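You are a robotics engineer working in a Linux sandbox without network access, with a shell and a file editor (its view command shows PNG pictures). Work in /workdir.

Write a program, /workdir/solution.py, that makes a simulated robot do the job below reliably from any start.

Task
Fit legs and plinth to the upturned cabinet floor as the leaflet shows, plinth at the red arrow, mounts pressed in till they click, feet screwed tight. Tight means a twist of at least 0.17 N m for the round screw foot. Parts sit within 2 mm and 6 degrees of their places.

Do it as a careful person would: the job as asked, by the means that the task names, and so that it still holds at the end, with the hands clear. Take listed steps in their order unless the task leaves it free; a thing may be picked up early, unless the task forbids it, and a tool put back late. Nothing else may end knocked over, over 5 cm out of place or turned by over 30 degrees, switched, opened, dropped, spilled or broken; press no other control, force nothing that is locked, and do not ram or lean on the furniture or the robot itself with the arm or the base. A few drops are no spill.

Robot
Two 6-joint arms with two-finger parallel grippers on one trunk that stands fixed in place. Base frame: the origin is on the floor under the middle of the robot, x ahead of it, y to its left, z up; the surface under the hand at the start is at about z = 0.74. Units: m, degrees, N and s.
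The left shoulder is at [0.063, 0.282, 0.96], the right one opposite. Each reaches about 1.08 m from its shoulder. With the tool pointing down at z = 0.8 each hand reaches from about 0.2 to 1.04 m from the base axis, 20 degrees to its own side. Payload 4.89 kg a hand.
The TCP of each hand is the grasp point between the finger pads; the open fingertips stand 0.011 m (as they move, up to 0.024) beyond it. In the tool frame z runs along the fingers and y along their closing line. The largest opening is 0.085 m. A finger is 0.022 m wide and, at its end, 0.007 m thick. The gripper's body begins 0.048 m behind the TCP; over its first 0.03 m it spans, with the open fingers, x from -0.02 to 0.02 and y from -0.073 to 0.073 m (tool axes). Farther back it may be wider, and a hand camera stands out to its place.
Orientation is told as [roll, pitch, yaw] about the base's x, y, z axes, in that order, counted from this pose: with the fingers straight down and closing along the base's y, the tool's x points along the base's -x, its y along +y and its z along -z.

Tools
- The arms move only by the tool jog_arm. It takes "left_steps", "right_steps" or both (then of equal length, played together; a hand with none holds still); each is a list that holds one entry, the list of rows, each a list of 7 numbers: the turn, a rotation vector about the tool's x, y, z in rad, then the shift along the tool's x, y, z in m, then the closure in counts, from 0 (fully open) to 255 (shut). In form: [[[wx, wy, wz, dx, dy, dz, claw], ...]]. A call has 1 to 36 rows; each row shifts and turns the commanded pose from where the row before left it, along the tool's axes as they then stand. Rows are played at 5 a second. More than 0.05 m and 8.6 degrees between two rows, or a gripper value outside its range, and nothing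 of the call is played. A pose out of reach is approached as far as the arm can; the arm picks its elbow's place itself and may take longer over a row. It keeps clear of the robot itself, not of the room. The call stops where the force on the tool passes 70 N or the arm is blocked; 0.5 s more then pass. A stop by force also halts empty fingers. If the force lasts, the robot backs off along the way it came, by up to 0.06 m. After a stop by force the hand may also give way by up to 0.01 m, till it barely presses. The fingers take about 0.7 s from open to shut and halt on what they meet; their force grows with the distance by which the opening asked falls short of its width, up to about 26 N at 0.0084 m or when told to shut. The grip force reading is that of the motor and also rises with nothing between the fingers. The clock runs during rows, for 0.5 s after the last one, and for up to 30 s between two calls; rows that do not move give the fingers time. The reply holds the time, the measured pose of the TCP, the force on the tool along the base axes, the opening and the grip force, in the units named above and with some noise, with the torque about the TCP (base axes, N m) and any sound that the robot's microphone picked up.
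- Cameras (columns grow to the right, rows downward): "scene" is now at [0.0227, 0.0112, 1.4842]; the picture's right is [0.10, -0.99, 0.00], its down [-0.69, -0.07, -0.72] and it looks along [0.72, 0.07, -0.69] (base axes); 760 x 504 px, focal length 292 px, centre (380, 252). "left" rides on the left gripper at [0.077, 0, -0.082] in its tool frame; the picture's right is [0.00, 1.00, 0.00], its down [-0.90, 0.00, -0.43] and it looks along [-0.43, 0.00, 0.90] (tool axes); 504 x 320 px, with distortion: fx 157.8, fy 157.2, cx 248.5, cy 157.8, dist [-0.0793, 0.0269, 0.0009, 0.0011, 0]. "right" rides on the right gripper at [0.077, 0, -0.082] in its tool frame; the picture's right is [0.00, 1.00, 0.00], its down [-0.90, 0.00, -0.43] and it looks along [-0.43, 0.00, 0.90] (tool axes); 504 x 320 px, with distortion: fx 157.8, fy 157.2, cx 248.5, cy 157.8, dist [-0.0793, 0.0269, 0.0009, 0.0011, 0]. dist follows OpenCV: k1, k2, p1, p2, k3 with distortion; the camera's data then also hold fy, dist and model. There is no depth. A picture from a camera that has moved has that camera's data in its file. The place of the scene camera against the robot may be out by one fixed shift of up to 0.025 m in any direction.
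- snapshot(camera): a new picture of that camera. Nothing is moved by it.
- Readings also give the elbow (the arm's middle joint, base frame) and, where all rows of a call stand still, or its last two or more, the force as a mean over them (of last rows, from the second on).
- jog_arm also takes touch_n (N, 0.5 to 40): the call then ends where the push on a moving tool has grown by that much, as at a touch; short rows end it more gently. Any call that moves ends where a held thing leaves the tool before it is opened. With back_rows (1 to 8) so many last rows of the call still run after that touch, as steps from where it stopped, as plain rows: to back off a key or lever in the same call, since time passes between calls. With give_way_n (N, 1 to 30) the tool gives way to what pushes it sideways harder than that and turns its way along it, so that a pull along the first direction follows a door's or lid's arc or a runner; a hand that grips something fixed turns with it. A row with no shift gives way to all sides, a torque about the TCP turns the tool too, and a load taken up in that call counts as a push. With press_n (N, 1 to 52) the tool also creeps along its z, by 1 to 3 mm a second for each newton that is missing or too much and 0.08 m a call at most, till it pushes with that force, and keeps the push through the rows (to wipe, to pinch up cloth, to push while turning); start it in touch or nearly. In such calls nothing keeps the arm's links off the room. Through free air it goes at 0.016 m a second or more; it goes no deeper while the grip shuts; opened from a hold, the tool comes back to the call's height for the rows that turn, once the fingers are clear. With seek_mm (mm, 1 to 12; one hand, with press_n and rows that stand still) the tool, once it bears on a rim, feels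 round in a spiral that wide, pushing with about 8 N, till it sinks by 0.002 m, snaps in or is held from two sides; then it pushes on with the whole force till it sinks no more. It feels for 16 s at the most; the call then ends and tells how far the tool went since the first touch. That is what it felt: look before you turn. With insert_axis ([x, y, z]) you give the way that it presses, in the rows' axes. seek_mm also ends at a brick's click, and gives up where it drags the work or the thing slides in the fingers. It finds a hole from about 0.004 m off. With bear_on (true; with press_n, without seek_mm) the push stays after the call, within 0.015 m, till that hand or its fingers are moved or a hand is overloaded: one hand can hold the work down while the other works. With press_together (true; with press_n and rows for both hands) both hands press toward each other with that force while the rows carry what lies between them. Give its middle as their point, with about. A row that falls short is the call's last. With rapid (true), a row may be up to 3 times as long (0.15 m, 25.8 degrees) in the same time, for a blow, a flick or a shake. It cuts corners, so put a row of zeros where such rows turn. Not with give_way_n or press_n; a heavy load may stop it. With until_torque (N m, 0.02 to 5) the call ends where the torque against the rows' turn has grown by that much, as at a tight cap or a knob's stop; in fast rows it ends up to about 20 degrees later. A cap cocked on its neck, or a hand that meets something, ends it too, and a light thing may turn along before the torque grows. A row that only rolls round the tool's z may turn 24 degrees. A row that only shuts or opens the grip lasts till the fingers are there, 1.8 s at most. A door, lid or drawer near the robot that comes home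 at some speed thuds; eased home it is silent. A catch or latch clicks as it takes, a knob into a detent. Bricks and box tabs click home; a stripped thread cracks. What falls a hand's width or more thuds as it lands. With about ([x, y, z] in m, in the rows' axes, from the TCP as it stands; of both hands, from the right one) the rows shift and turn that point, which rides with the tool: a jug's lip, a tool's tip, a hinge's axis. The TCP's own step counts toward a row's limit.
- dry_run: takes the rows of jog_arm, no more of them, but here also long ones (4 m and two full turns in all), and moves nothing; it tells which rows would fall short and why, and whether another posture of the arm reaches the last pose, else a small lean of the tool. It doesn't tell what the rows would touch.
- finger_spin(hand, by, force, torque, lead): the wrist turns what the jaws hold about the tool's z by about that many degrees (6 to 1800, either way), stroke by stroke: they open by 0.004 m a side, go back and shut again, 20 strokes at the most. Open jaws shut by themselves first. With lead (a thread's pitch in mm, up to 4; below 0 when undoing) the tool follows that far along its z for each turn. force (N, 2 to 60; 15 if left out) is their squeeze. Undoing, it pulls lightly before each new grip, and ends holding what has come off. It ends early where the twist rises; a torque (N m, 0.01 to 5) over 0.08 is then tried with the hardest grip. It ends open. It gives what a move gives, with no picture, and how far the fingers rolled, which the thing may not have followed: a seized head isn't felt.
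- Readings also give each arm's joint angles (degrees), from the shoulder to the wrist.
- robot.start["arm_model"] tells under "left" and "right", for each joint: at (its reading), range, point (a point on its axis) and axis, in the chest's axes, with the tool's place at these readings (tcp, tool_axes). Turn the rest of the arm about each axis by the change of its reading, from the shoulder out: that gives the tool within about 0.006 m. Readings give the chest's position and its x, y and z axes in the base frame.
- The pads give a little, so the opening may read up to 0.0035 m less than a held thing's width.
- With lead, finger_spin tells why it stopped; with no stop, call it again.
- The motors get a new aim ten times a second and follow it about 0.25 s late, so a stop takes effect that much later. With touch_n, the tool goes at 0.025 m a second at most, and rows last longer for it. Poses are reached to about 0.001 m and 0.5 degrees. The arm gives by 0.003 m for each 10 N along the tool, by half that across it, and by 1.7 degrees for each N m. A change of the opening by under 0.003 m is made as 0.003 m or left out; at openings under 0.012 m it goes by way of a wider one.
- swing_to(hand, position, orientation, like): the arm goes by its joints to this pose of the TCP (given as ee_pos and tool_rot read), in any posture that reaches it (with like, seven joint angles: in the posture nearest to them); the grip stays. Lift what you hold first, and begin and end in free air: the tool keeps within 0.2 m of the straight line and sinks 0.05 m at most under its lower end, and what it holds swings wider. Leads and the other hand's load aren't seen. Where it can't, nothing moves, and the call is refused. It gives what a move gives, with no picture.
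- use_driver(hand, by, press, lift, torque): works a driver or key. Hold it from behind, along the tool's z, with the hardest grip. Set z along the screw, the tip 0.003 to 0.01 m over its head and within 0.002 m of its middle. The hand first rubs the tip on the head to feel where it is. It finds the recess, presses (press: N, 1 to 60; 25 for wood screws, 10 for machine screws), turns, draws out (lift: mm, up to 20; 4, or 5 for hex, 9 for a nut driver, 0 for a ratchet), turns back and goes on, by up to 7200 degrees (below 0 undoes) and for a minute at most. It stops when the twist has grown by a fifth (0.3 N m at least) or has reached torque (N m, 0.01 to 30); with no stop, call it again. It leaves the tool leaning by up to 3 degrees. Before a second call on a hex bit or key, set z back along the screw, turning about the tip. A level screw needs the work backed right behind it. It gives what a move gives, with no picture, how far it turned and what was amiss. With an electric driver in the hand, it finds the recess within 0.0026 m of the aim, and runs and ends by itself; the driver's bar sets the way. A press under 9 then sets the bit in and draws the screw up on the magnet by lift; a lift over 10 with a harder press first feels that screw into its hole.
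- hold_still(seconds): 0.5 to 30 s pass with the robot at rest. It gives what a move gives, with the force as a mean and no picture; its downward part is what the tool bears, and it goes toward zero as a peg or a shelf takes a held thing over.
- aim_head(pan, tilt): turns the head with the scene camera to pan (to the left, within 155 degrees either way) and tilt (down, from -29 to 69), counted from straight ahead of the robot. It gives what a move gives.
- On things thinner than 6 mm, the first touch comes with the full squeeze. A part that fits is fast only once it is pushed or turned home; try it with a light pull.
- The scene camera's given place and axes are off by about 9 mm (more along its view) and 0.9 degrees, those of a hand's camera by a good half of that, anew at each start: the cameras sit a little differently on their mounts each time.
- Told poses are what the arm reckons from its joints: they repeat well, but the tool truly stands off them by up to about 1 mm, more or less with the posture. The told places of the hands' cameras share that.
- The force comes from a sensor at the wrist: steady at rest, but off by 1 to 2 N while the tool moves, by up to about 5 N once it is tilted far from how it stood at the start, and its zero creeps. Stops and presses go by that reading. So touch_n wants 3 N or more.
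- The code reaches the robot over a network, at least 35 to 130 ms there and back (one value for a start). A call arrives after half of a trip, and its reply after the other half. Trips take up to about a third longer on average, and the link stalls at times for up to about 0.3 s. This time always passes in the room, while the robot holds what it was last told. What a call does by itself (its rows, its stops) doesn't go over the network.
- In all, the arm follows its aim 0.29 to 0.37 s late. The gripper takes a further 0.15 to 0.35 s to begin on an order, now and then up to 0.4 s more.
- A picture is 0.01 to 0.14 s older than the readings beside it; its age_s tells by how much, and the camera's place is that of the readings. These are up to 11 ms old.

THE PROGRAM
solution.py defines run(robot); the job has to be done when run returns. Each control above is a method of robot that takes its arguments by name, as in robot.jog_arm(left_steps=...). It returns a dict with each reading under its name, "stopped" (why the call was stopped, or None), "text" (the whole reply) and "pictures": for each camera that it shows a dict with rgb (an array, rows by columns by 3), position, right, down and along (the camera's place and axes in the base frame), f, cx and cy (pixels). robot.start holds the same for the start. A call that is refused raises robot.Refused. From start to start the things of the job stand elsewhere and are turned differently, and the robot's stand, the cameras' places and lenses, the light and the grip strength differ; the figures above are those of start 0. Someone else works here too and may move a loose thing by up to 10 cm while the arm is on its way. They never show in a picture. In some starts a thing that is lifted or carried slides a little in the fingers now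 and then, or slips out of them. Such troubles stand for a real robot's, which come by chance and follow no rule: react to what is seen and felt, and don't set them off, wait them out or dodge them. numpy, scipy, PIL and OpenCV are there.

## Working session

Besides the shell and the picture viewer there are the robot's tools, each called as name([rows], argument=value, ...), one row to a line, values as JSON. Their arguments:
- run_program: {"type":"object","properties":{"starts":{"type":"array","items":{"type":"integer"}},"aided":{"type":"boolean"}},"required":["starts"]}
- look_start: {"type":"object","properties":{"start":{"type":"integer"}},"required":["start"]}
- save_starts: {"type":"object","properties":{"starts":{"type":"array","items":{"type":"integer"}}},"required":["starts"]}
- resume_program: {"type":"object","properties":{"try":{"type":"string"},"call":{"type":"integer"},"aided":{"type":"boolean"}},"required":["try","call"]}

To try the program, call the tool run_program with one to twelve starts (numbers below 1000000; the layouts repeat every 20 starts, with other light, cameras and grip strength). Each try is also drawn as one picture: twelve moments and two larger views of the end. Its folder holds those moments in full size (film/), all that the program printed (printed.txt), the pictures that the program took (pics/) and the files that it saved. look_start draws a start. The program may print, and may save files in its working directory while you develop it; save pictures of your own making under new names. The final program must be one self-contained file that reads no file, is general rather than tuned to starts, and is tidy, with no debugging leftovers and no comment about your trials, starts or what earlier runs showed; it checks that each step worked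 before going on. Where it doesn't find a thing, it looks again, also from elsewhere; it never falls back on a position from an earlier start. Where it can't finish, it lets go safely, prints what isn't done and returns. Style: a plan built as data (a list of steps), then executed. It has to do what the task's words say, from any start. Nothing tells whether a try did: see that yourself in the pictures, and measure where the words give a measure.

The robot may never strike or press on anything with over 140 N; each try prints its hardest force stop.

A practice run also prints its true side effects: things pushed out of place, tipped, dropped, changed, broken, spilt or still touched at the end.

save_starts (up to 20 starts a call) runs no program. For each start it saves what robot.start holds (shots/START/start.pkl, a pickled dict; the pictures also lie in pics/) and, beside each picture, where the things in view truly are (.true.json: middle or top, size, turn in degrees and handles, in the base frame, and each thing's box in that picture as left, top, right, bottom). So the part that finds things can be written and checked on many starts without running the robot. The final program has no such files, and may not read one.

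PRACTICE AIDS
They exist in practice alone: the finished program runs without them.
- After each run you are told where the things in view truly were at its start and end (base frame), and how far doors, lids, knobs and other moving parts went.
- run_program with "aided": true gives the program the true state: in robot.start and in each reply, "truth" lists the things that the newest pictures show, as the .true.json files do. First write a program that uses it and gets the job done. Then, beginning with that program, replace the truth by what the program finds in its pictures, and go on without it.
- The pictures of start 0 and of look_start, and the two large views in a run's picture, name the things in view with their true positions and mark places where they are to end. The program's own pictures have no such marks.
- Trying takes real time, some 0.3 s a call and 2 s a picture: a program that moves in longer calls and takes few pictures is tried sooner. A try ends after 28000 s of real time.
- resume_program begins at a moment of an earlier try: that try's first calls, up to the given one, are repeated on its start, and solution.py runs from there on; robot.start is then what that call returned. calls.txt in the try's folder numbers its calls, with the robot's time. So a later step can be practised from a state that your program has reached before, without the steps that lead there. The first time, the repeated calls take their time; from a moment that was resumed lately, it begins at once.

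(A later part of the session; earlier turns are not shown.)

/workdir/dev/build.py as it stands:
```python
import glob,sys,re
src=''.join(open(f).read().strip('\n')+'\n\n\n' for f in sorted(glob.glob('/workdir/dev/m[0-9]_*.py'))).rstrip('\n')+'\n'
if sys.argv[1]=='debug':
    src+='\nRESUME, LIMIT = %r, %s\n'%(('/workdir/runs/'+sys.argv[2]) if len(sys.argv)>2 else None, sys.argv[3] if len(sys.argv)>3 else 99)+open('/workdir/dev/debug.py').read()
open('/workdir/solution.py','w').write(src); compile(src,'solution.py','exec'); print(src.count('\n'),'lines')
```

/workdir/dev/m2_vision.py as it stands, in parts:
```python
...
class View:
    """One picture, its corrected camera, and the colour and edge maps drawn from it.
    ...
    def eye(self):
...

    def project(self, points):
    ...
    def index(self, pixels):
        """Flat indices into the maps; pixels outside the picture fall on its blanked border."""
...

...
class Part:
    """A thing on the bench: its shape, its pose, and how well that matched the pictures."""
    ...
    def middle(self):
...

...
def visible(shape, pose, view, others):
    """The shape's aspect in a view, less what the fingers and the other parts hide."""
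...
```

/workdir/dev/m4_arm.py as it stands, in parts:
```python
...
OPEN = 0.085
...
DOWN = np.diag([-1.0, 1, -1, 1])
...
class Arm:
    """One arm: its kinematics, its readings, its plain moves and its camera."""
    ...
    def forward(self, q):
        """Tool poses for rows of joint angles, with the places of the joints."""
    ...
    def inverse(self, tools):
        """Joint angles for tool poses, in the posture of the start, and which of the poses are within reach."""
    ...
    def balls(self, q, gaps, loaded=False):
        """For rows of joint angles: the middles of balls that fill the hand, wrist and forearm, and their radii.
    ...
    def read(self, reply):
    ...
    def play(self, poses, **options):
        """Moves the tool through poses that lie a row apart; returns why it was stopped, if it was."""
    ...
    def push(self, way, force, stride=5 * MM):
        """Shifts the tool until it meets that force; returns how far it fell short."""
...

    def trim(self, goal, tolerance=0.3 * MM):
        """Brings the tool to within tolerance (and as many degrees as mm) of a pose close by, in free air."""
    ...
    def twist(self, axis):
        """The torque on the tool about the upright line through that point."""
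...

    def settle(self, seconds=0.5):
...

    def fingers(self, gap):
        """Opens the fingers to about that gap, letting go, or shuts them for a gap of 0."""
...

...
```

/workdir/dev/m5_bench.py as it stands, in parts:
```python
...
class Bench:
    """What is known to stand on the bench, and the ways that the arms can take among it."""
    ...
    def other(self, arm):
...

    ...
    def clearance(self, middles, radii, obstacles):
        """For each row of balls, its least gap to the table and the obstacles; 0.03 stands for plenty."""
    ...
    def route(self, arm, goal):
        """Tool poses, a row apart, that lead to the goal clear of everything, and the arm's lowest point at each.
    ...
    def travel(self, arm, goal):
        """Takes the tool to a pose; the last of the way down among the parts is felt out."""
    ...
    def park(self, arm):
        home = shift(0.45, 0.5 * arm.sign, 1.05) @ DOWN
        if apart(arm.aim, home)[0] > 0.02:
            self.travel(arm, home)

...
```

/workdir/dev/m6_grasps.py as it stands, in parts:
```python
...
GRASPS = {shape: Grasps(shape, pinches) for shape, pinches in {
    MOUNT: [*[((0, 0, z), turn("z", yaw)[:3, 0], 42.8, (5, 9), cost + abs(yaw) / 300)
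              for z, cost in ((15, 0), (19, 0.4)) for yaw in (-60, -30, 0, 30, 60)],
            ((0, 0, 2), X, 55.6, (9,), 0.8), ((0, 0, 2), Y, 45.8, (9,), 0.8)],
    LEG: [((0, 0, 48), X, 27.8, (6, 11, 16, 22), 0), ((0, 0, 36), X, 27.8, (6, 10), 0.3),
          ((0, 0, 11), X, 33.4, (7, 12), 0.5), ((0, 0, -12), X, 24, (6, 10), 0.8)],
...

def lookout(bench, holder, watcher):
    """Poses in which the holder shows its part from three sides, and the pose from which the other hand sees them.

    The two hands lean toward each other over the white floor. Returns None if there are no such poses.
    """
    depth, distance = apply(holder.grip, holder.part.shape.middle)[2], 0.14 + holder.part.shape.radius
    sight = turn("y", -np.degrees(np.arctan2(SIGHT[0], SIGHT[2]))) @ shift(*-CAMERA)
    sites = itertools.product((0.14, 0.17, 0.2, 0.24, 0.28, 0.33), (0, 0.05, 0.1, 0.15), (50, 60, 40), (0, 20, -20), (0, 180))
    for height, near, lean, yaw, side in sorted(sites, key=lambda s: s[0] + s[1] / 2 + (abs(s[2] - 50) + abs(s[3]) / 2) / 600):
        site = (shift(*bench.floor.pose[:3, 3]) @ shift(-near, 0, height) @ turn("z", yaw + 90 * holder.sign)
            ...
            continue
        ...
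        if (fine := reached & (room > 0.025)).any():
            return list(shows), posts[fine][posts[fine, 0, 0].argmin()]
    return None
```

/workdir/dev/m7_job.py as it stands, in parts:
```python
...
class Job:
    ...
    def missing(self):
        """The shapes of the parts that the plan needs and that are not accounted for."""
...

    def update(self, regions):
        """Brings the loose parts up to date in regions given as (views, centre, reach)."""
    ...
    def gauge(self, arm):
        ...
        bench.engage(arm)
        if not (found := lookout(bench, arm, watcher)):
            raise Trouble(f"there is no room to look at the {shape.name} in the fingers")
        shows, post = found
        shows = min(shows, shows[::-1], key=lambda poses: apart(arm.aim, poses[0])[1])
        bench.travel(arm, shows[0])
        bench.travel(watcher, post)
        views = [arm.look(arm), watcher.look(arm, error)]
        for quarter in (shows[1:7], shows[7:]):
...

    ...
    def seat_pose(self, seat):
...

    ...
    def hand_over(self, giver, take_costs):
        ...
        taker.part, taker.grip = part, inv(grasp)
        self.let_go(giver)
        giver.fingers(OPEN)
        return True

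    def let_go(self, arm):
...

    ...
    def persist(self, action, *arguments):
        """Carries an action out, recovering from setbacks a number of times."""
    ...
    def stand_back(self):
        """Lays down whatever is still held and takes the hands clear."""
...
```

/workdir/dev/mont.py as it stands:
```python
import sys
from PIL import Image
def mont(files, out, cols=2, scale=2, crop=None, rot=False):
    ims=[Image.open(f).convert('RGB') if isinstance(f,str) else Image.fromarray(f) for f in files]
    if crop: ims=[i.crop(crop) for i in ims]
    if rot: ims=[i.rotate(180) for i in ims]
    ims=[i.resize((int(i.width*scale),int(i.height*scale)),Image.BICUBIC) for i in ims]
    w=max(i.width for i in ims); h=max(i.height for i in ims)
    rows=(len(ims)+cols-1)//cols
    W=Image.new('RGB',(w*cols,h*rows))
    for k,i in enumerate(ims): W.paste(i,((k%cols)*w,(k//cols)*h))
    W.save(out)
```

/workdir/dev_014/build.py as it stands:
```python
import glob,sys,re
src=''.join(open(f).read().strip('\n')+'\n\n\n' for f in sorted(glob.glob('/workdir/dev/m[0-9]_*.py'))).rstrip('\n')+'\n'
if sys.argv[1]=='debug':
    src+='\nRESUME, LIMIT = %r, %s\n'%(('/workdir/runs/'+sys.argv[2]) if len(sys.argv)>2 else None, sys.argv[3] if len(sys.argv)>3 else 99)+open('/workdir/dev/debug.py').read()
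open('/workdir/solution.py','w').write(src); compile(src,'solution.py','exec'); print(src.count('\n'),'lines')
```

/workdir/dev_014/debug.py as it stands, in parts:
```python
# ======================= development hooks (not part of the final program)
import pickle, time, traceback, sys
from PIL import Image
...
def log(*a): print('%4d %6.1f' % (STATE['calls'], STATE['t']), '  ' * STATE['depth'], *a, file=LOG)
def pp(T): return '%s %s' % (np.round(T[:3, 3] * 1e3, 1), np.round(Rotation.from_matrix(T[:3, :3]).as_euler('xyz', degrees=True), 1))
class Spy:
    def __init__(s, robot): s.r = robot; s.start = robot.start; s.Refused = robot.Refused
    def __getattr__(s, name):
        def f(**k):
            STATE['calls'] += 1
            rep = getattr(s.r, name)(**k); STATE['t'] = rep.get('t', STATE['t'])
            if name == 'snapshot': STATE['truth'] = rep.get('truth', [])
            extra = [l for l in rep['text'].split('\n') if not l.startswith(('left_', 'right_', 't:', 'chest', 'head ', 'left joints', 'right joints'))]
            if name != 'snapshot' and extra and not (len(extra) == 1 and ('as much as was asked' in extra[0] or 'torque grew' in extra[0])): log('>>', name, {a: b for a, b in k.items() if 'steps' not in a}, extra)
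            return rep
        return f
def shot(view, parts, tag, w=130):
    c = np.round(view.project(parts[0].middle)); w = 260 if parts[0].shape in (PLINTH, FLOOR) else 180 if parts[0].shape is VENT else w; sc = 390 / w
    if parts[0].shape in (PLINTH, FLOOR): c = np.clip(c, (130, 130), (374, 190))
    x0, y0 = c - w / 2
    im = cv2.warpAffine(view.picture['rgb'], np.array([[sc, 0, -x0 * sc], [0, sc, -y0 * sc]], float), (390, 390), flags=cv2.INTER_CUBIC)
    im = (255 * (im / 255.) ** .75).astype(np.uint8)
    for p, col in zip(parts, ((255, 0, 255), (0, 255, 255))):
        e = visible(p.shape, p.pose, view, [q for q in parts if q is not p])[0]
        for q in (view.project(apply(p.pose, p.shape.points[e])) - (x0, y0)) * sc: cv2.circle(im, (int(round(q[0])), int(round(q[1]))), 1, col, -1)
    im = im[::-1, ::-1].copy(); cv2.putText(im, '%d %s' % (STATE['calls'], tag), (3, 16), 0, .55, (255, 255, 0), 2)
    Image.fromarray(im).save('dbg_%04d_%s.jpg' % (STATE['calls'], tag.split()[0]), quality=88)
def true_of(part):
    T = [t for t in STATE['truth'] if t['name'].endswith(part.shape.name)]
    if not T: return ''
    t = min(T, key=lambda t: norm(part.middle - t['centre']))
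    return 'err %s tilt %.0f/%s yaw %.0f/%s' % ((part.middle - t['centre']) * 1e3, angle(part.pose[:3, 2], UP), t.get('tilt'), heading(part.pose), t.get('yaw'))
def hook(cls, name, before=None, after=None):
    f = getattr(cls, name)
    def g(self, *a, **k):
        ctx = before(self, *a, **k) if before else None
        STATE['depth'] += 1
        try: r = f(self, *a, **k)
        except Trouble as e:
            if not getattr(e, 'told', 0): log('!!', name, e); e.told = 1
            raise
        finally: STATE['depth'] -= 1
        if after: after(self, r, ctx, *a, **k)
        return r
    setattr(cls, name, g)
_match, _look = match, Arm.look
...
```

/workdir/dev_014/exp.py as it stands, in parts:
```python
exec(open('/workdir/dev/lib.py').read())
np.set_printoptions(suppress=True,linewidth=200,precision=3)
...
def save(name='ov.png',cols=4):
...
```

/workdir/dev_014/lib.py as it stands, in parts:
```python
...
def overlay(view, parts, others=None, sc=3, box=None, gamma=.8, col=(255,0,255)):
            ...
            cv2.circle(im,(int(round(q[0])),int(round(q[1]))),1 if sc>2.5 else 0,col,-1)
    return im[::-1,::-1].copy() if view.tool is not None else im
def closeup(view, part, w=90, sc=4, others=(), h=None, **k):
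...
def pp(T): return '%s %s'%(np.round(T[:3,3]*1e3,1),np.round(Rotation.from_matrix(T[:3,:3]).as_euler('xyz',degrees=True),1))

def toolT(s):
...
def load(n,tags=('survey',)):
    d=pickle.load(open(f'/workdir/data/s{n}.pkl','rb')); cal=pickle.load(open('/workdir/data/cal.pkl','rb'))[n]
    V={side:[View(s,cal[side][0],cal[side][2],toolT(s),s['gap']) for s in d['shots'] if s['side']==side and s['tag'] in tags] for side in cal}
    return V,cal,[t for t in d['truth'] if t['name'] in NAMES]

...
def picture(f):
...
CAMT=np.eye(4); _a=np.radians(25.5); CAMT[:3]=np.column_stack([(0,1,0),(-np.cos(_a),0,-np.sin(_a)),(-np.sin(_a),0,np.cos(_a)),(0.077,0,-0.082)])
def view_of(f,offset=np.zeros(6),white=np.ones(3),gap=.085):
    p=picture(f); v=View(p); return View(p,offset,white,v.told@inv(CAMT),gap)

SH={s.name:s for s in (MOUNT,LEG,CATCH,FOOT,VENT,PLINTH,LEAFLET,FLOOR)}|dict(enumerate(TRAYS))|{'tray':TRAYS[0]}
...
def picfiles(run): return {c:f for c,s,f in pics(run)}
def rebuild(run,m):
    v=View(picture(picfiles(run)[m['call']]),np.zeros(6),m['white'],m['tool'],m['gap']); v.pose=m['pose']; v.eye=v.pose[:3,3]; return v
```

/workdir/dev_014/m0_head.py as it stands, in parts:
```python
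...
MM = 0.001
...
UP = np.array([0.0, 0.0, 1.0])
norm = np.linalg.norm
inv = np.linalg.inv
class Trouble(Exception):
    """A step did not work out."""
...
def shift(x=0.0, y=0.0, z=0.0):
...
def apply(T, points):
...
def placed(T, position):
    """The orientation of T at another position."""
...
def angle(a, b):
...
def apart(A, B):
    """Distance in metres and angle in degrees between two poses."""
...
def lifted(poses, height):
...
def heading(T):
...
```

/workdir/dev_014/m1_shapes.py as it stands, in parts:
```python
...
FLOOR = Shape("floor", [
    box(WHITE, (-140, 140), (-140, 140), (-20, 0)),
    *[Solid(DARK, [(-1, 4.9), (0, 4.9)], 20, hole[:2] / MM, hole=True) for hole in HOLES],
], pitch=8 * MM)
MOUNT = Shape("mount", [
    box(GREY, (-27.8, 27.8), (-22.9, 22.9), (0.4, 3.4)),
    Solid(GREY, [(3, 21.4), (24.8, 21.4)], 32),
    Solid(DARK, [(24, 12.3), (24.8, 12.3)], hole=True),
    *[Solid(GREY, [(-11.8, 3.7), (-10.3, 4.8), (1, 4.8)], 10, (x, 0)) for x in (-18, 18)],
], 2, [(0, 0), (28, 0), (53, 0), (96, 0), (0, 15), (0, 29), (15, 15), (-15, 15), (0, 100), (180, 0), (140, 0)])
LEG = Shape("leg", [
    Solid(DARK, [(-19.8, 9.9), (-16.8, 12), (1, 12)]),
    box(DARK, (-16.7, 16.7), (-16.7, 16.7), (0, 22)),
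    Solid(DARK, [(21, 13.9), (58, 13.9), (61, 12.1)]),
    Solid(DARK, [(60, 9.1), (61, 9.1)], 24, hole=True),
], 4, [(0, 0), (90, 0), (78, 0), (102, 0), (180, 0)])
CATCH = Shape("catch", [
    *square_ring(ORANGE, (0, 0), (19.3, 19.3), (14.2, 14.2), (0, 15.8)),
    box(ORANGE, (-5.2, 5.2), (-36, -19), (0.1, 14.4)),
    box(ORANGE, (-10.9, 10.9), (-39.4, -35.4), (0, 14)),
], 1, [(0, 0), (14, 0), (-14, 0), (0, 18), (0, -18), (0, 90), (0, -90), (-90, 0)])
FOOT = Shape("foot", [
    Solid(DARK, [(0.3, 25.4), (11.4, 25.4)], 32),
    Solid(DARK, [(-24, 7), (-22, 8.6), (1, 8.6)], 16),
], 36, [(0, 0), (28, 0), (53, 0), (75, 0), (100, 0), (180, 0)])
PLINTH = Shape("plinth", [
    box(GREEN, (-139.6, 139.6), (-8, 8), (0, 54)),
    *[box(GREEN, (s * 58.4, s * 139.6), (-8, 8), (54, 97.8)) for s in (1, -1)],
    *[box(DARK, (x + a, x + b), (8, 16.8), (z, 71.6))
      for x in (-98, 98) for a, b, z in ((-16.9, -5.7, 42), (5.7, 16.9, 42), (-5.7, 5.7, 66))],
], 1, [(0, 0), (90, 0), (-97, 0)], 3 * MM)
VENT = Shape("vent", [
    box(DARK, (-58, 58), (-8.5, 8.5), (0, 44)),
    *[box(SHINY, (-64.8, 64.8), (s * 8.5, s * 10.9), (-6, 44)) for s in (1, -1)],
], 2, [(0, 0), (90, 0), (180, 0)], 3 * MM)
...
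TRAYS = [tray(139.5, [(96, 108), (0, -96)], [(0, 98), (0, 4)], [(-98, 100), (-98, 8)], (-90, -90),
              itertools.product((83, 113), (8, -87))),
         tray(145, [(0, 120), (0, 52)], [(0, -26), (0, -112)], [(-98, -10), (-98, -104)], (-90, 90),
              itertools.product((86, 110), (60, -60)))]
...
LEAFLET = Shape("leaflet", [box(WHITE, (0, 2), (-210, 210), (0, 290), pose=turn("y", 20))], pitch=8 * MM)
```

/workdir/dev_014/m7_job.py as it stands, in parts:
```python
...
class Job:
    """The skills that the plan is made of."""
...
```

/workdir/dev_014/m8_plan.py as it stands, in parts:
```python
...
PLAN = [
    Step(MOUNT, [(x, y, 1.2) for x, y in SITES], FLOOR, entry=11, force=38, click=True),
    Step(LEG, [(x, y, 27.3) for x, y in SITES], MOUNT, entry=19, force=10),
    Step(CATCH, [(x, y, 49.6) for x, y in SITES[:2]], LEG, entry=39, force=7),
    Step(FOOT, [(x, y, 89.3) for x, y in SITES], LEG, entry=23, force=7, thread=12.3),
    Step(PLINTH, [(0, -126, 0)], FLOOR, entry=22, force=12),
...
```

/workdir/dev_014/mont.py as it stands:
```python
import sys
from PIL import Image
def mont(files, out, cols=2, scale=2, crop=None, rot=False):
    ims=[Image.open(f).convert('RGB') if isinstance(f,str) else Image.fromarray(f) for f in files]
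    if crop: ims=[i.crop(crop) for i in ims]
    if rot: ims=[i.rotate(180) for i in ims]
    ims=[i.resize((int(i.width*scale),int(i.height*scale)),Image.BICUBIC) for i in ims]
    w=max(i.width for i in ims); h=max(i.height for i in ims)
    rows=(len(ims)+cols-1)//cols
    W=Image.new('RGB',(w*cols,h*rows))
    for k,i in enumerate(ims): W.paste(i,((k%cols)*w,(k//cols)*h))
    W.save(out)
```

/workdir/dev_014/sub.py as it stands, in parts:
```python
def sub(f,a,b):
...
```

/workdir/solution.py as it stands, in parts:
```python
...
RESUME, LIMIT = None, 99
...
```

```bash
cd /workdir && python3 - <<'E'
import re
s=open('dev/debug.py').read()
a=s.index('class Spy:')
head=s[:a]
body='''class Spy:
    def __init__(s, robot): s.r = robot; s.start = robot.start; s.Refused = robot.Refused; s.last = robot.start
    def __getattr__(s, name):
        def f(**k):
            STATE['calls'] += 1
            rep = getattr(s.r, name)(**k); STATE['t'] = rep.get('t', STATE['t'])
            if name == 'snapshot':
                STATE['truth'] = rep.get('truth', [])
                if 'left_ee_pos' not in rep: log('NO READINGS in snapshot', list(rep)); rep = {**s.last, 'heard': '', **rep}
            s.last = rep
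            extra = [l for l in rep['text'].split('\\n') if not l.startswith(('left_', 'right_', 't:', 'chest', 'head ', 'left joints', 'right joints'))]
            extra = [l for l in extra if 'as much as was asked' not in l and 'torque grew' not in l]
            if name != 'snapshot' and extra: log('>>', name, {a: b for a, b in k.items() if 'steps' not in a}, extra)
            return rep
        return f
def crop(view, parts, tag, w=130, size=390):
    c = np.round(view.project(parts[0].middle)); w = 260 if parts[0].shape in (PLINTH, FLOOR) else 180 if parts[0].shape is VENT else w; sc = size / w
    if parts[0].shape in (PLINTH, FLOOR): c = np.clip(c, (130, 130), (374, 190))
    x0, y0 = c - w / 2
    im = cv2.warpAffine(view.picture['rgb'], np.array([[sc, 0, -x0 * sc], [0, sc, -y0 * sc]], float), (size, size), flags=cv2.INTER_CUBIC)
    im = (255 * (im / 255.) ** .75).astype(np.uint8)
    for p, col in zip(parts, ((255, 0, 255), (0, 255, 255))):
        e = visible(p.shape, p.pose, view, [q for q in parts if q is not p])[0]
        for q in (view.project(apply(p.pose, p.shape.points[e])) - (x0, y0)) * sc: cv2.circle(im, (int(round(q[0])), int(round(q[1]))), 1, col, -1)
    im = im[::-1, ::-1].copy(); cv2.putText(im, '%d %s' % (STATE['calls'], tag), (3, 16), 0, .55, (255, 255, 0), 2)
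    return im
def shot(views, parts, tag, w=130):
    Image.fromarray(np.hstack([crop(v, parts, tag, w) for v in views])).save('dbg_%04d_%s.jpg' % (STATE['calls'], tag.split()[0]), quality=88)
def true_of(part):
    T = [t for t in STATE['truth'] if t['name'].endswith(part.shape.name)]
    if not T: return ''
    t = min(T, key=lambda t: norm(part.middle - t['centre']))
    return 'err %s tilt %.1f/%s yaw %.0f/%s' % ((part.middle - t['centre']) * 1e3, angle(part.pose[:3, 2], UP), t.get('tilt'), heading(part.pose), t.get('yaw'))
def hook(cls, name, before=None, after=None):
    f = getattr(cls, name)
    def g(self, *a, **k):
        ctx = before(self, *a, **k) if before else None
        STATE['depth'] += 1
        try: r = f(self, *a, **k)
        except Trouble as e:
            if not getattr(e, 'told', 0): log('!!', name, e); e.told = 1
            raise
        finally: STATE['depth'] -= 1
        if after: after(self, r, ctx, *a, **k)
        return r
    setattr(cls, name, g)
_match, _look = match, Arm.look
def match(shape, pose, views, others=()):
    s = _match(shape, pose, views, others); STATE['last'] = dict(part=Part(shape, pose, s), views=views); return s
def look(self, *a):
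    v = STATE['view'] = _look(self, *a); v.call = STATE['calls']; v.side = self.side; v.truth = STATE['truth']; return v
Arm.look = look
def dump(job):
    S = dict(arms=[{k: v for k, v in vars(a).items() if k not in ('robot', 'part')} | dict(held=a.part and (a.part.shape.name, a.part.score)) for a in job.arms],
             floor=job.bench.floor.pose, boards=[(p.shape.name if p.shape is LEAFLET else TRAYS.index(p.shape), p.pose) for p in job.bench.boards],
             loose=[(p.shape.name, p.pose, p.score) for p in job.bench.loose], fitted=[(p.shape.name, p.pose) for p in job.bench.fitted], t=STATE['t'])
    pickle.dump(S, open('state_%04d.pkl' % STATE['calls'], 'wb'))
def restore(robot, path):
    S = pickle.load(open(path, 'rb')); SH = {s.shape.name: s.shape for s in PLAN} | dict(leaflet=LEAFLET) | dict(enumerate(TRAYS))
    _init, Arm.__init__ = Arm.__init__, lambda *a: None
    job = Job(robot, PLAN); Arm.__init__ = _init
    for a, d in zip(job.arms, S['arms']):
        vars(a).update(d); a.robot = robot; a.part = d['held'] and Part(SH[d['held'][0]], np.eye(4), d['held'][1])
        if a.bias.ndim == 2: a.bias = (a.bias @ S['floor'] - S['floor'])[:3, 3]
    b = job.bench = Bench(job.arms, S['floor']); b.boards = [Part(SH[n], p) for n, p in S['boards']]
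    b.loose = [Part(SH[n], p, s) for n, p, s in S['loose']]; b.fitted = [Part(SH[n], p) for n, p in S['fitted']]
    STATE['calls'] = int(path[-8:-4]); return job
def record(**k):
    with open('rec.pkl', 'ab') as f: pickle.dump(dict(call=STATE['calls'], truth=STATE['truth'], **k), f)
def meta(v): return dict(hands=v.hands, frame=v.frame, told=v.told, pose=v.pose, white=v.white, call=v.call, side=v.side, shared=v.error is not None, truth=v.truth)
def things(job, but=None): return [(TRAYS.index(p.shape) if p.shape in TRAYS else p.shape.name, p.pose) for p in job.bench.things(but)]
def fmt(a): return 'F %s T %s gap %.1f' % (a.force, np.array2string(a.torque, precision=2), a.gap * 1e3)
def gauged(s, r, c, arm):
    L = STATE['last']; sh = arm.part.shape
    log('gauge %.2f' % L['part'].score, pp(placed(arm.grip @ inv(c), apply(arm.grip, sh.middle) - apply(c, sh.middle))), 'bias', L['views'][1].error * 1e3, 'gap %.1f' % (arm.gap * 1e3), 'z %.0f' % (arm.pose[2, 3] * 1e3), true_of(Part(sh, shift(*arm.bias) @ arm.pose @ arm.grip)))
    shot(L['views'], [L['part']], 'gauge', 110); record(kind='gauge', shape=sh.name, nominal=c, grip=arm.grip, views=[meta(v) for v in L['views']], tool=shift(*arm.bias) @ arm.pose)
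def sighted(s, r, c, arm, step, goal):
    L = STATE['last']; held = Part(step.shape, arm.pose @ arm.grip)
    log('seat %.2f' % L['part'].score, 'floor', (r[0] - goal)[:3, 3] * 1e3, '%.1f' % heading(r[0] @ inv(goal)), 'host', (r[1] - r[0])[:3, 3] * 1e3, '%.1f' % heading(r[1] @ inv(r[0])), 'tool', arm.side, pp(arm.pose @ DOWN), true_of(Part(step.shape, shift(*arm.bias) @ held.pose)))
    shot([STATE['view']], [L['part'], held], 'seat'); record(kind='seat', shape=step.shape.name, view=meta(STATE['view']), goal=r[0], target=r[1], held=held.pose, things=things(s), floor=c)
hook(Job, 'fit', lambda s, step, seats: (dump(s), log('FIT', step.shape.name, len(seats), 'setbacks', s.setbacks)))
hook(Job, 'update', None, lambda s, r, c, regions: log('update', [(p.shape.name, round(float(p.score), 2), *map(int, p.middle[:2] * 1e3)) for p in s.bench.loose], 'missing', [m.name for m in s.missing()]))
hook(Job, 'take_stock', None, lambda s, r, c: log('stock', pp(s.bench.floor.pose), [(a.bias * 1e3, a.offset[:3] * 1e3) for a in s.arms], [(round(float(p.score), 2), pp(p.pose)) for p in s.bench.boards]))
hook(Job, 'choose', None, lambda s, r, c, *a: log('choose', r[2].side, pp(r[0].pose), '%.2f' % r[0].score, r[1]))
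hook(Job, 'inspect', lambda s, arm, part: part.pose, lambda s, r, c, arm, part: (log('inspect %.2f' % part.score, pp(part.pose), 'moved %.1f' % (norm(apply(c, part.shape.middle) - part.middle) * 1e3), true_of(part)), shot(r, [part], 'inspect'), record(kind='inspect', shape=part.shape.name, before=c, after=part.pose, views=[meta(v) for v in r], things=things(s, part))))
hook(Job, 'best_grasp', None, lambda s, r, c, arm, part, *a: log('grasp', pp(GRASPS[part.shape].tools[r[0]] @ DOWN), 'tool', pp(r[1] @ DOWN), 'gap %.0f' % (r[2] * 1e3)))
hook(Job, 'take', lambda s, arm, tool, w: log('take, last match %.2f' % STATE['last']['part'].score, true_of(STATE['last']['part'])), lambda s, r, c, arm, tool, w: log('took', pp(inv(tool) @ arm.pose), fmt(arm), 'want %.1f' % (w * 1e3)))
hook(Job, 'gauge', lambda s, arm: arm.grip, gauged)
hook(Job, 'sight_seat', lambda s, *a: s.bench.floor.pose, sighted)
hook(Arm, 'push', None, lambda a, r, c, way, force, *x: (r or a.part and 'target' in STATE) and log('push', way * 1e3, force, 'short %.1f' % (r * 1e3), fmt(a), pp(inv(STATE['target']) @ a.pose @ a.grip) if a.part and 'target' in STATE else ''))
hook(Job, 'measure', None, lambda s, r, c, arm, part, *a: (log('measure %.2f' % r.score, pp(inv(part.pose) @ r.pose), true_of(Part(r.shape, shift(*arm.bias) @ r.pose))), shot([STATE['view']], [r], 'measure')))
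if hasattr(Job, 'stroke'): hook(Job, 'stroke', lambda s, arm, *a: arm.force, lambda s, r, c, arm, axis, span, to_go: log('stroke span %d to go %.0f turned %.0f' % (span, to_go, r[0]), r[1], 'F0', c, fmt(arm), 'twist %.2f' % arm.twist(axis), 'lean %.0f' % angle(arm.pose[:3, 2], -UP)))
for _n in ('hand_over', 'put_down', 'recover', 'search', 'survey', 'screw', 'press_mounts'):
    if hasattr(Job, _n): hook(Job, _n, lambda s, *a, _n=_n: log(_n.upper()))
hook(Bench, 'travel'); hook(Job, 'carry'); hook(Job, 'fetch')
#EXPERIMENT
hook(Job, 'insert', lambda s, arm, step, target: STATE.update(target=target), lambda s, r, c, *a: (log('inserted'), STATE.pop('target')))
_run = run
def run(robot):
    t0 = time.time(); robot = Spy(robot)
    try:
        if RESUME:
            job = restore(robot, RESUME); n = 0
            for step in PLAN:
                seats = [s for s in step.seats if not any(p.shape is step.shape and norm((p.pose - job.seat_pose(s))[:3, 3]) < .01 for p in job.bench.fitted)]
                while seats and n < LIMIT:
                    seats.remove(job.persist(job.fit, step, seats)); print(step.shape.name, 'fitted'); n += 1
            job.stand_back()
        else: _run(robot)
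    except Exception: log(traceback.format_exc()); print(traceback.format_exc()[-700:])
    log('END wall %.0f' % (time.time() - t0))
'''
head=head.replace("import pickle, time, traceback, sys","import pickle, time, traceback, sys, warnings; warnings.simplefilter('ignore')")
open('dev/debug.py','w').write(head+body)
s=open('dev/build.py').read()
s=s.replace("+open('/workdir/dev/debug.py').read()","+open('/workdir/dev/debug.py').read().replace('#EXPERIMENT',open(os.environ['EXP']).read() if 'EXP' in os.environ else '')").replace("import glob,sys,re","import glob,sys,re,os")
open('dev/build.py','w').write(s)
s=open('dev/lib.py').read()
s=s.replace("if view.tool is not None else im","if view.hands else im")
s=s.replace("cal[side][2],toolT(s),s['gap'])","cal[side][2],[(toolT(s),s['gap'])])")
s=s.replace("View(p,offset,white,v.told@inv(CAMT),gap)","View(p,offset,white,[(v.told@inv(CAMT),gap)])")
a=s.index('def rebuild')
s=s[:a]+'''def rebuild(run,m,error=None):
    v=View(picture(picfiles(run)[m['call']]),np.zeros(6),m['white'],m['hands'],m['frame'],error if m['shared'] else None); v.pose=m['pose']; return v
def restore(path):
    S = pickle.load(open('/workdir/runs/'+path+'.pkl', 'rb'))
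    _init, Arm.__init__ = Arm.__init__, lambda *a: None
    job = Job(None, PLAN); Arm.__init__ = _init
    for a,d in zip(job.arms,S['arms']):
        vars(a).update(d); a.part = d['held'] and Part(SH[d['held'][0]], np.eye(4), d['held'][1])
    b = job.bench = Bench(job.arms, S['floor']); b.boards = [Part(SH[n], p) for n, p in S['boards']]
    b.loose = [Part(SH[n], p, s) for n, p, s in S['loose']]; b.fitted = [Part(SH[n], p) for n, p in S['fitted']]
    return job
np.set_printoptions(suppress=True,linewidth=200,precision=1)
'''
open('dev/lib.py','w').write(s)
E
cat > dev/x_seek.py <<'E'
PLAN[:] = [s._replace(seats=s.seats[:n]) for s, n in zip(PLAN, (2, 2, 2, 1, 1, 1))]
Job.missing = lambda self: [sh for sh, n in ((MOUNT, 4), (LEG, 4), (CATCH, 2), (FOOT, 4), (PLINTH, 1), (VENT, 1)) for _ in range(n - [p.shape for p in (*self.bench.loose, *self.bench.fitted, *(arm.part for arm in self.arms)) if p].count(sh))]
def insert(self, arm, step, target):
    def height(): return (arm.pose @ arm.grip - target)[2, 3] - step.thread * MM
    def state(tag): log(tag, 'h %.1f' % (height() * 1e3), fmt(arm), pp(inv(target) @ arm.pose @ arm.grip))
    second = any(p.shape is step.shape for p in self.bench.fitted)
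    offs = {VENT: [(1.5, 0)], PLINTH: [(2.5, 0)], MOUNT: [(0, -3) if second else (2.5, 1)]}.get(step.shape, [(0, -3.8) if second else (3.5, 1)])
    for off in offs + [(0, 0)]:
        hover = lifted(target @ shift(off[0] * MM, off[1] * MM), (step.entry + 5) * MM) @ inv(arm.grip)
        arm.trim(hover); state('hover %s' % (off,))
        arm.push(-UP * (height() + 5 * MM), 4, 1.2 * MM)
        if height() > 3 * MM:
            arm.play([arm.aim] * 2, press_n=9, seek_mm=5, insert_axis=list(map(float, -UP @ arm.aim[:3, :3]))); state('sought')
            arm.settle(); state('settled')
        if any(off):
            arm.aim = arm.pose; arm.push(UP * (hover - arm.pose)[2, 3], 14)
    if step.click:
        n = arm.heard.count('snap')
        for _ in range(2):
            if arm.heard.count('snap') == n and height() < 9 * MM: arm.push(-UP * (height() + 22 * MM), 38, 1.6 * MM)
    if height() > 5 * MM:
        arm.push(UP * (hover - arm.pose)[2, 3], 14); raise Trouble('not in')
Job.insert = insert
E
cat > /tmp/t2.py <<'E'
exec(open('/workdir/dev/lib.py').read())
for run in (106,119,107,101,110,112,115,118):
    f=sorted(glob.glob(f'/workdir/runs/014_start{run}/state_*'))[-1]
    job=restore(f[14:-4]); b=job.bench; print(run,pp(b.floor.pose),len(b.fitted))
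    for arm in job.arms:
        out=[]
        for sh in (MOUNT,LEG,FOOT,PLINTH,VENT):
            G=GRASPS[sh]; k=np.argmin(G.costs+1+G.tools[:,2,2]); 
            for a in job.arms: a.part=None; a.gap=OPEN; a.pose=a.aim=shift(0.45, 0.5 * a.sign, 1.05) @ DOWN
            arm.part=Part(sh,np.eye(4)); arm.grip=inv(G.tools[k]); arm.gap=G.widths[k]
            t=time.time(); r=lookout(b,arm,b.other(arm)); dt=time.time()-t
            if r:
                ok=b.route(arm,r[0][0]) is not None; arm.pose=arm.aim=r[0][0]; ok2=b.route(b.other(arm),r[1]) is not None
            out.append('%s %s'%(sh.name,'NONE' if not r else '%s lean %.0f %d%d %.1fs'%(np.round((r[0][6]@arm.grip@np.r_[sh.middle,1]-b.floor.pose[:,3])[:3]*1e3),angle(r[0][6][:3,2],-UP),ok,ok2,dt)))
        print('  ',arm.side,' | '.join(out))
print(pp(r[1]@DOWN),pp(r[0][6]@DOWN))
E
OMP_NUM_THREADS=1 python3 /tmp/t2.py
```

```text
106 [733.3 132.1 760. ] [  0.    0.  -90.1] 15
   left mount [   0. -130.  140.] lean 40 11 0.0s | leg [   0. -130.  140.] lean 40 11 0.0s | foot [   0. -117.  140.] lean 50 11 0.0s | plinth [   4. -130.  240.] lean 40 10 0.2s | vent [   0. -130.  170.] lean 50 11 0.0s
   right mount [  0. 117. 140.] lean 50 11 0.0s | leg [  0. 117. 140.] lean 50 11 0.0s | foot [  0. 117. 140.] lean 50 11 0.0s | plinth [ -4. 130. 240.] lean 40 11 0.2s | vent [  0. 130. 170.] lean 50 11 0.0s
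119 [879.6  26.6 760. ] [  0.    0.  -91.9] 15
   left mount [   0. -117.  140.] lean 50 11 0.0s | leg [   0. -117.  140.] lean 50 11 0.0s | foot [   0. -117.  140.] lean 50 11 0.0s | plinth [   4. -130.  280.] lean 50 11 0.2s | vent [   0. -130.  170.] lean 50 11 0.0s
   right mount [  0. 117. 140.] lean 50 11 0.0s | leg [  0. 117. 140.] lean 50 11 0.0s | foot [  0. 117. 140.] lean 50 11 0.0s | plinth [-54. 130. 240.] lean 40 11 0.2s | vent [  0. 130. 200.] lean 50 11 0.1s
107 [736.9 -21.  760. ] [  0.    0.  -90.1] 3
   left mount [   0. -117.  140.] lean 50 11 0.0s | leg [   0. -117.  140.] lean 50 11 0.0s | foot [   0. -117.  140.] lean 50 11 0.0s | plinth [   4. -130.  240.] lean 50 11 0.1s | vent [   0. -130.  170.] lean 50 11 0.0s
   right mount [  0. 117. 140.] lean 50 11 0.0s | leg [  0. 117. 140.] lean 50 11 0.0s | foot [  0. 117. 140.] lean 50 11 0.0s | plinth [ -4. 130. 240.] lean 50 11 0.1s | vent [  0. 130. 170.] lean 50 11 0.0s
101 [707.8  74.9 760. ] [  0.    0.  -91.7] 9
   left mount [   0. -117.  140.] lean 50 11 0.0s | leg [   0. -117.  140.] lean 50 11 0.0s | foot [   0. -117.  140.] lean 50 11 0.0s | plinth [   4. -130.  240.] lean 50 11 0.1s | vent [   0. -130.  170.] lean 50 11 0.0s
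   right mount [  0. 117. 140.] lean 50 11 0.0s | leg [  0. 117. 140.] lean 50 11 0.0s | foot [  0. 117. 140.] lean 50 11 0.0s | plinth [ -4. 130. 240.] lean 50 11 0.1s | vent [  0. 130. 170.] lean 50 11 0.0s
110 [833.8  30.1 760. ] [  0.   0. -90.] 3
   left mount [   0. -117.  140.] lean 50 11 0.0s | leg [   0. -117.  140.] lean 50 11 0.0s | foot [   0. -117.  140.] lean 50 11 0.0s | plinth [   4. -130.  240.] lean 50 11 0.1s | vent [   0. -130.  170.] lean 50 11 0.0s
   right mount [  0. 117. 140.] lean 50 11 0.0s | leg [  0. 117. 140.] lean 50 11 0.0s | foot [  0. 117. 140.] lean 50 11 0.0s | plinth [ -4. 130. 240.] lean 50 11 0.1s | vent [  0. 130. 170.] lean 50 11 0.0s
112 [880.2 -32.  760. ] [  0.    0.  -89.7] 11
   left mount [   0. -117.  140.] lean 50 11 0.0s | leg [   0. -117.  140.] lean 50 11 0.0s | foot [   0. -117.  140.] lean 50 11 0.0s | plinth [ -46. -130.  240.] lean 40 11 0.2s | vent [   0. -130.  170.] lean 50 11 0.0s
   right mount [  0. 117. 140.] lean 50 11 0.0s | leg [  0. 117. 140.] lean 50 11 0.0s | foot [  0. 117. 140.] lean 50 11 0.0s | plinth [ -4. 130. 240.] lean 50 11 0.1s | vent [  0. 130. 170.] lean 50 11 0.0s
115 [685.9 131.  760. ] [  0.    0.  -89.6] 5
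   left mount [   0. -117.  140.] lean 50 11 0.0s | leg [   0. -117.  140.] lean 50 11 0.0s | foot [   0. -117.  140.] lean 50 11 0.0s | plinth [   4. -130.  240.] lean 50 11 0.1s | vent [   0. -130.  170.] lean 50 11 0.0s
   right mount [  0. 117. 140.] lean 50 11 0.0s | leg [  0. 117. 140.] lean 50 11 0.0s | foot [  0. 117. 140.] lean 50 11 0.0s | plinth [ -4. 130. 240.] lean 50 11 0.1s | vent [  0. 130. 170.] lean 50 11 0.0s
118 [669.  -71.2 760. ] [  0.    0.  -92.5] 11
   left mount [   0. -117.  140.] lean 50 11 0.0s | leg [   0. -117.  140.] lean 50 11 0.0s | foot [   0. -117.  140.] lean 50 11 0.0s | plinth [   4. -130.  240.] lean 40 11 0.2s | vent [   0. -130.  170.] lean 50 11 0.0s
   right mount [  0. 117. 140.] lean 50 11 0.0s | leg [  0. 117. 140.] lean 50 11 0.0s | foot [  0. 117. 140.] lean 50 11 0.0s | plinth [ -4. 130. 240.] lean 50 11 0.1s | vent [  0. 130. 170.] lean 50 11 0.0s
[ 733.7  134.8 1020.6] [-40.3   6.2  -5.2] [669.   44.  942.4] [ -0. -50.  90.]
```

```bash
cd /workdir && cat > /tmp/t3.py <<'E'
exec(open('/workdir/dev/lib.py').read())
f=sorted(glob.glob(f'/workdir/runs/014_start106/state_*'))[-1]
job=restore(f[14:-4]); b=job.bench; arm,w=job.arms; sh=PLINTH
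G=GRASPS[sh]; k=np.argmin(G.costs+1+G.tools[:,2,2]); 
for a in job.arms: a.part=None; a.gap=OPEN; a.pose=a.aim=shift(0.45, 0.5 * a.sign, 1.05) @ DOWN
arm.part=Part(sh,np.eye(4)); arm.grip=inv(G.tools[k]); arm.gap=G.widths[k]
shows,post=lookout(b,arm,w); arm.pose=arm.aim=shows[0]
print(pp(post@DOWN),np.degrees(w.inverse(np.array([w.aim,post]))[0]))
q=np.linspace(*w.inverse(np.array([w.aim,post]))[0],12); m,r=w.balls(q,OPEN); print(b.clearance(m,r,[arm.body()])*1e3, b.clearance(m,r,b.things())*1e3, np.round(w.forward(q)[0][:,:3,3]*1e3))
E
OMP_NUM_THREADS=1 python3 /tmp/t3.py
```

```text
[ 798.  -148.4 1126.3] [50.3  5.2  6.2] [[-31.3 -14.9 116.5 101.6  90.  -31.3]
 [ -3.4  40.9  45.1  69.8  41.5 -14.5]]
[-37.6 -45.8 -50.8 -52.4 -50.5 -44.9 -35.6 -22.5  -5.9  14.3  30.   30. ] [-37.6 -45.8 -50.8 -52.4 -50.5 -44.9 -35.6 -22.5  -5.9  14.3  30.   30. ] [[ 450. -500. 1050.]
 [ 490. -482. 1066.]
 [ 530. -461. 1080.]
 [ 569. -436. 1092.]
 [ 606. -409. 1103.]
 [ 642. -379. 1112.]
 [ 675. -346. 1119.]
 [ 706. -310. 1124.]
 [ 734. -272. 1127.]
 [ 759. -233. 1129.]
 [ 780. -191. 1128.]
 [ 798. -148. 1126.]]
```

```bash
cd /workdir && cat > /tmp/e3.py <<'E'
import sys; sys.path.insert(0,'/workdir/dev')
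from sub import sub
sub('m5_bench.py','''        home = shift(0.45, 0.5 * arm.sign, 1.05) @ DOWN
''','''        home = shift(0.45, self.floor.pose[1, 3] + 0.48 * arm.sign, 1.05) @ DOWN
''')
F='m6_grasps.py'
sub(F,'''def lookout(bench, holder, watcher):
    """Poses in which the holder shows its part from three sides, and the pose from which the other hand sees them.

    The two hands lean toward each other over the white floor. Returns None if there are no such poses.
    """''','''def lookouts(bench, holder, watcher):
    """Yields the poses of half a turn in which the holder shows its part, with a pose from which the watcher sees it.

    The two hands lean toward each other, so that the part stands against the white floor.
    """''')
sub(F,'''            return list(shows), posts[fine][posts[fine, 0, 0].argmin()]
    return None
''','''            yield list(shows), posts[fine][posts[fine, 0, 0].argmin()]
''')
sub('m7_job.py','''        if not (found := lookout(bench, arm, watcher)):
            raise Trouble(f"there is no room to look at the {shape.name} in the fingers")
        shows, post = found
        shows = min(shows, shows[::-1], key=lambda poses: apart(arm.aim, poses[0])[1])
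        bench.travel(arm, shows[0])
''','''        for shows, post in itertools.islice(lookouts(bench, arm, watcher), self.setbacks, self.setbacks + 6):
            shows = min(shows, shows[::-1], key=lambda poses: apart(arm.aim, poses[0])[1])
            if bench.route(arm, shows[0]):
                bench.travel(arm, shows[0])
                if bench.route(watcher, post):
                    break
        else:
            raise Trouble(f"there is no room to look at the {shape.name} in the fingers")
''')
sub('m7_job.py','''        bench.travel(watcher, post)
''','''        watcher.fingers(OPEN)
        bench.travel(watcher, post)
''')
sub('m7_job.py','''        self.let_go(giver)
        giver.fingers(OPEN)
''','''        self.let_go(giver)
''')
E
python3 /tmp/e3.py; EXP=dev/x_seek.py python3 dev/build.py debug 014_start106/state_0069.pkl 1
```

```text
1852 lines
```

resume_program(try="014_start106", call=69, aided=true)

```text
start 106: the program ran to its end; ended at 193 s after 62 calls; force stops 0; side effects: none; picture: runs/015_start106/film.png
truly, at the start (base frame, m): upturned cabinet floor middle [0.735, 0.13, 0.75], turned -90.0 degrees; square black leg middle [0.725, 0.344, 0.79], turned -90.0 degrees; square black leg middle [0.725, -0.066, 0.79], turned -177.0 degrees; square black leg middle [0.822, 0.496, 0.789], turned 151.0 degrees; square black leg middle [0.694, -0.13, 0.79], turned -87.0 degrees; orange plinth catch middle [0.625, 0.35, 0.757], turned -90.0 degrees; orange plinth catch middle [0.593, -0.097, 0.757], turned -87.0 degrees; green plinth middle [0.799, -0.176, 0.798], turned -87.0 degrees; silver plinth vent middle [0.871, 0.401, 0.773], turned 38.0 degrees; grey leg mount middle [0.599, 0.604, 0.758],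 turned -176.0 degrees; grey leg mount middle [0.573, 0.448, 0.763], turned -179.0 degrees; grey leg mount middle [0.6, -0.197, 0.768], turned -87.0 degrees; grey leg mount middle [0.605, -0.291, 0.768], turned -87.0 degrees; round screw foot middle [0.725, 0.538, 0.768], turned -90.0 degrees; round screw foot middle [0.697, 0.44, 0.767], turned -4.0 degrees; round screw foot middle [0.698, -0.208, 0.768], turned -87.0 degrees
truly, at the end (base frame, m): upturned cabinet floor middle [0.735, 0.13, 0.75], turned -90.0 degrees; square black leg middle [0.725, 0.344, 0.79], turned -90.0 degrees; square black leg middle [0.725, -0.066, 0.79], turned -177.0 degrees; square black leg middle [0.822, 0.496, 0.789], turned 151.0 degrees; square black leg middle [0.694, -0.13, 0.79], turned -87.0 degrees; orange plinth catch middle [0.625, 0.35, 0.757], turned -90.0 degrees; orange plinth catch middle [0.593, -0.097, 0.757], turned -87.0 degrees; green plinth middle [0.799, -0.176, 0.798], turned -87.0 degrees; silver plinth vent middle [0.871, 0.401, 0.773], turned 38.0 degrees; grey leg mount middle [0.599, 0.604, 0.758], turned -176.0 degrees; grey leg mount middle [0.573, 0.448, 0.763], turned -179.0 degrees; grey leg mount middle [0.6, -0.197, 0.768], turned -87.0 degrees; grey leg mount middle [0.657, 0.228, 0.768], turned -90.0 degrees; round screw foot middle [0.725, 0.538, 0.768], turned -90.0 degrees; round screw foot middle [0.697, 0.44, 0.767], turned -4.0 degrees; round screw foot middle [0.698, -0.208, 0.768], turned -87.0 degrees
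mount fitted
```

```bash
cd /workdir && cat runs/015_start106/log.txt | cut -c1-420; ls runs/015_start106 runs/015_start106/pics; head -3 runs/015_start106/calls.txt; cp runs/015_start106/dbg_*gauge.jpg /tmp/m.jpg
```

```text
  69    0.0  FIT mount 2 setbacks 0
  69    0.0      choose right [ 604.5 -290.4  762.7] [-0.   0.2 92.6] 0.68 (-98, -78, 1.2)
  75   95.3        NO READINGS in snapshot ['stopped', 'text', 'taken', 'truth', 'pictures']
  79  101.0        NO READINGS in snapshot ['stopped', 'text', 'taken', 'truth', 'pictures']
  79  101.0      inspect 0.68 [ 602.7 -288.3  761.8] [ -0.6  -0.5 -87.8] moved 2.9 err [-2.3  2.8  0.3] tilt 0.8/0 yaw -88/-87.0
  79  101.0      grasp [ 0.   0.  28.3] [  0.   0. -90.] tool [ 603.  -288.1  790.1] [-0.5  0.6  2.2] gap 54
  85  108.3      NO READINGS in snapshot ['stopped', 'text', 'taken', 'truth', 'pictures']
  86  109.8      take, last match 0.58 err [-2.2  2.8  0.2] tilt 0.7/0 yaw -88/-87.0
  92  119.0      took [-0.   0.4  0.1] [0.1 0.2 0.2] F [ 0.3 -0.2  0.5] T [-0.02  0.05  0.02] gap 41.6 want 42.8
  99  133.6        NO READINGS in snapshot ['stopped', 'text', 'taken', 'truth', 'pictures']
 101  134.8        NO READINGS in snapshot ['stopped', 'text', 'taken', 'truth', 'pictures']
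 104  138.0        NO READINGS in snapshot ['stopped', 'text', 'taken', 'truth', 'pictures']
 107  141.2        NO READINGS in snapshot ['stopped', 'text', 'taken', 'truth', 'pictures']
 108  144.3      gauge 0.52 [-0.3  0.5 -0.7] [0.1 0.1 0.2] bias [-0.7 -0.  -0.8] gap 41.6 z 912 err [ 0.  -0.8  0. ] tilt 50.0/49 yaw 89/90.0
 112  154.1      NO READINGS in snapshot ['stopped', 'text', 'taken', 'truth', 'pictures']
 112  154.1    seat 0.68 floor [ 0.1 -0.4  0. ] -0.1 host [0. 0. 0.] -0.0 tool right [655.2 230.  848.3] [0.2 0.  0.2] err [0.4 0.5 0.9] tilt 0.1/1 yaw -90/-89.0
 116  159.9      hover (2.5, 1) h 16.0 F [ 0.3 -0.3  0. ] T [0.04 0.04 0.  ] gap 41.6 [ 2.8  1.3 16. ] [-0.1  0.2 -0.3]
 117  162.1      push [ -0.  -0. -21.] 4 short 16.3 F [ 0.1 -0.5  0.8] T [0.04 0.02 0.  ] gap 41.6 [ 2.7  1.2 11.3] [-0.1  0.1 -0.3]
 118  168.6      >> jog_arm {'press_n': 9, 'seek_mm': 5, 'insert_axis': [-1.39455504435948e-17, -0.0034906514152237326, 0.9999939076577904]} ['the right tool went since the first touch: [-0.0014, 0.0031, -0.0098]', 'stopped in row 2 (right hand): it sank and bears again, or is held from two sides; the commanded pose is now the measured one']
 118  168.6      sought h 1.5 F [ 0.3 -0.1  2.8] T [-0.03  0.08  0.  ] gap 41.6 [-0.4 -0.3  1.5] [-0.2 -0.  -0.3]
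 119  169.7      settled h 1.5 F [0.4 0.3 1.8] T [-0.03  0.06  0.  ] gap 41.6 [-0.4 -0.3  1.5] [-0.2 -0.  -0.3]
 120  171.1      push [ 0.   0.  14.5] 14 short 0.0 F [-0.2  0.1 -0.7] T [-0.03 -0.01 -0.01] gap 41.6 [-0.3 -0.4 15.2] [-0.2 -0.  -0.3]
 124  175.0      hover (0, 0) h 15.7 F [-0.3 -0.1 -0.4] T [-0.01 -0.03 -0.01] gap 41.6 [-0.3 -0.2 15.7] [-0.2 -0.  -0.3]
 125  178.7      push [ -0.   -0.  -20.7] 4 short 6.2 F [ 0.4 -0.1  1.5] T [0.01 0.03 0.01] gap 41.6 [-0.3 -0.2  1.5] [-0.2 -0.  -0.3]
 126  182.6        >> jog_arm {'touch_n': 38} ['heard: snap']
 126  182.6      push [ -0.   -0.  -23.5] 38 short 21.7 F [-1.6 -1.3  3.3] T [ 0.02 -0.05  0.02] gap 41.6 [-0.7  0.3 -0.3] [ 0.2  0.1 -0.2]
 126  182.6    inserted
 130  188.2      NO READINGS in snapshot ['stopped', 'text', 'taken', 'truth', 'pictures']
 130  188.2    measure 0.55 [-0.5 -0.4 -0.4] [-1.3 -0.  -0.1] err [0.2 0.2 0. ] tilt 1.3/0 yaw -90/-90.0
 131  192.6  END wall 127
runs/015_start106:
calls.txt
dbg_0079_inspect.jpg
dbg_0108_gauge.jpg
dbg_0112_seat.jpg
dbg_0130_measure.jpg
film
film.png
log.txt
pics
printed.txt
rec.pkl
solution.py
state_0069.pkl

runs/015_start106/pics:
083_right.json
083_right.png
091_right.json
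091_right.png
096_right.json
096_right.png
103_right.json
103_right.png
120_right.json
120_right.png
122_left.json
122_left.png
126_left.json
126_left.png
129_left.json
129_left.png
136_right.json
136_right.png
157_right.json
157_right.png
1 0.1 s snapshot
2 3.9 s jog_arm
3 6.3 s jog_arm
```

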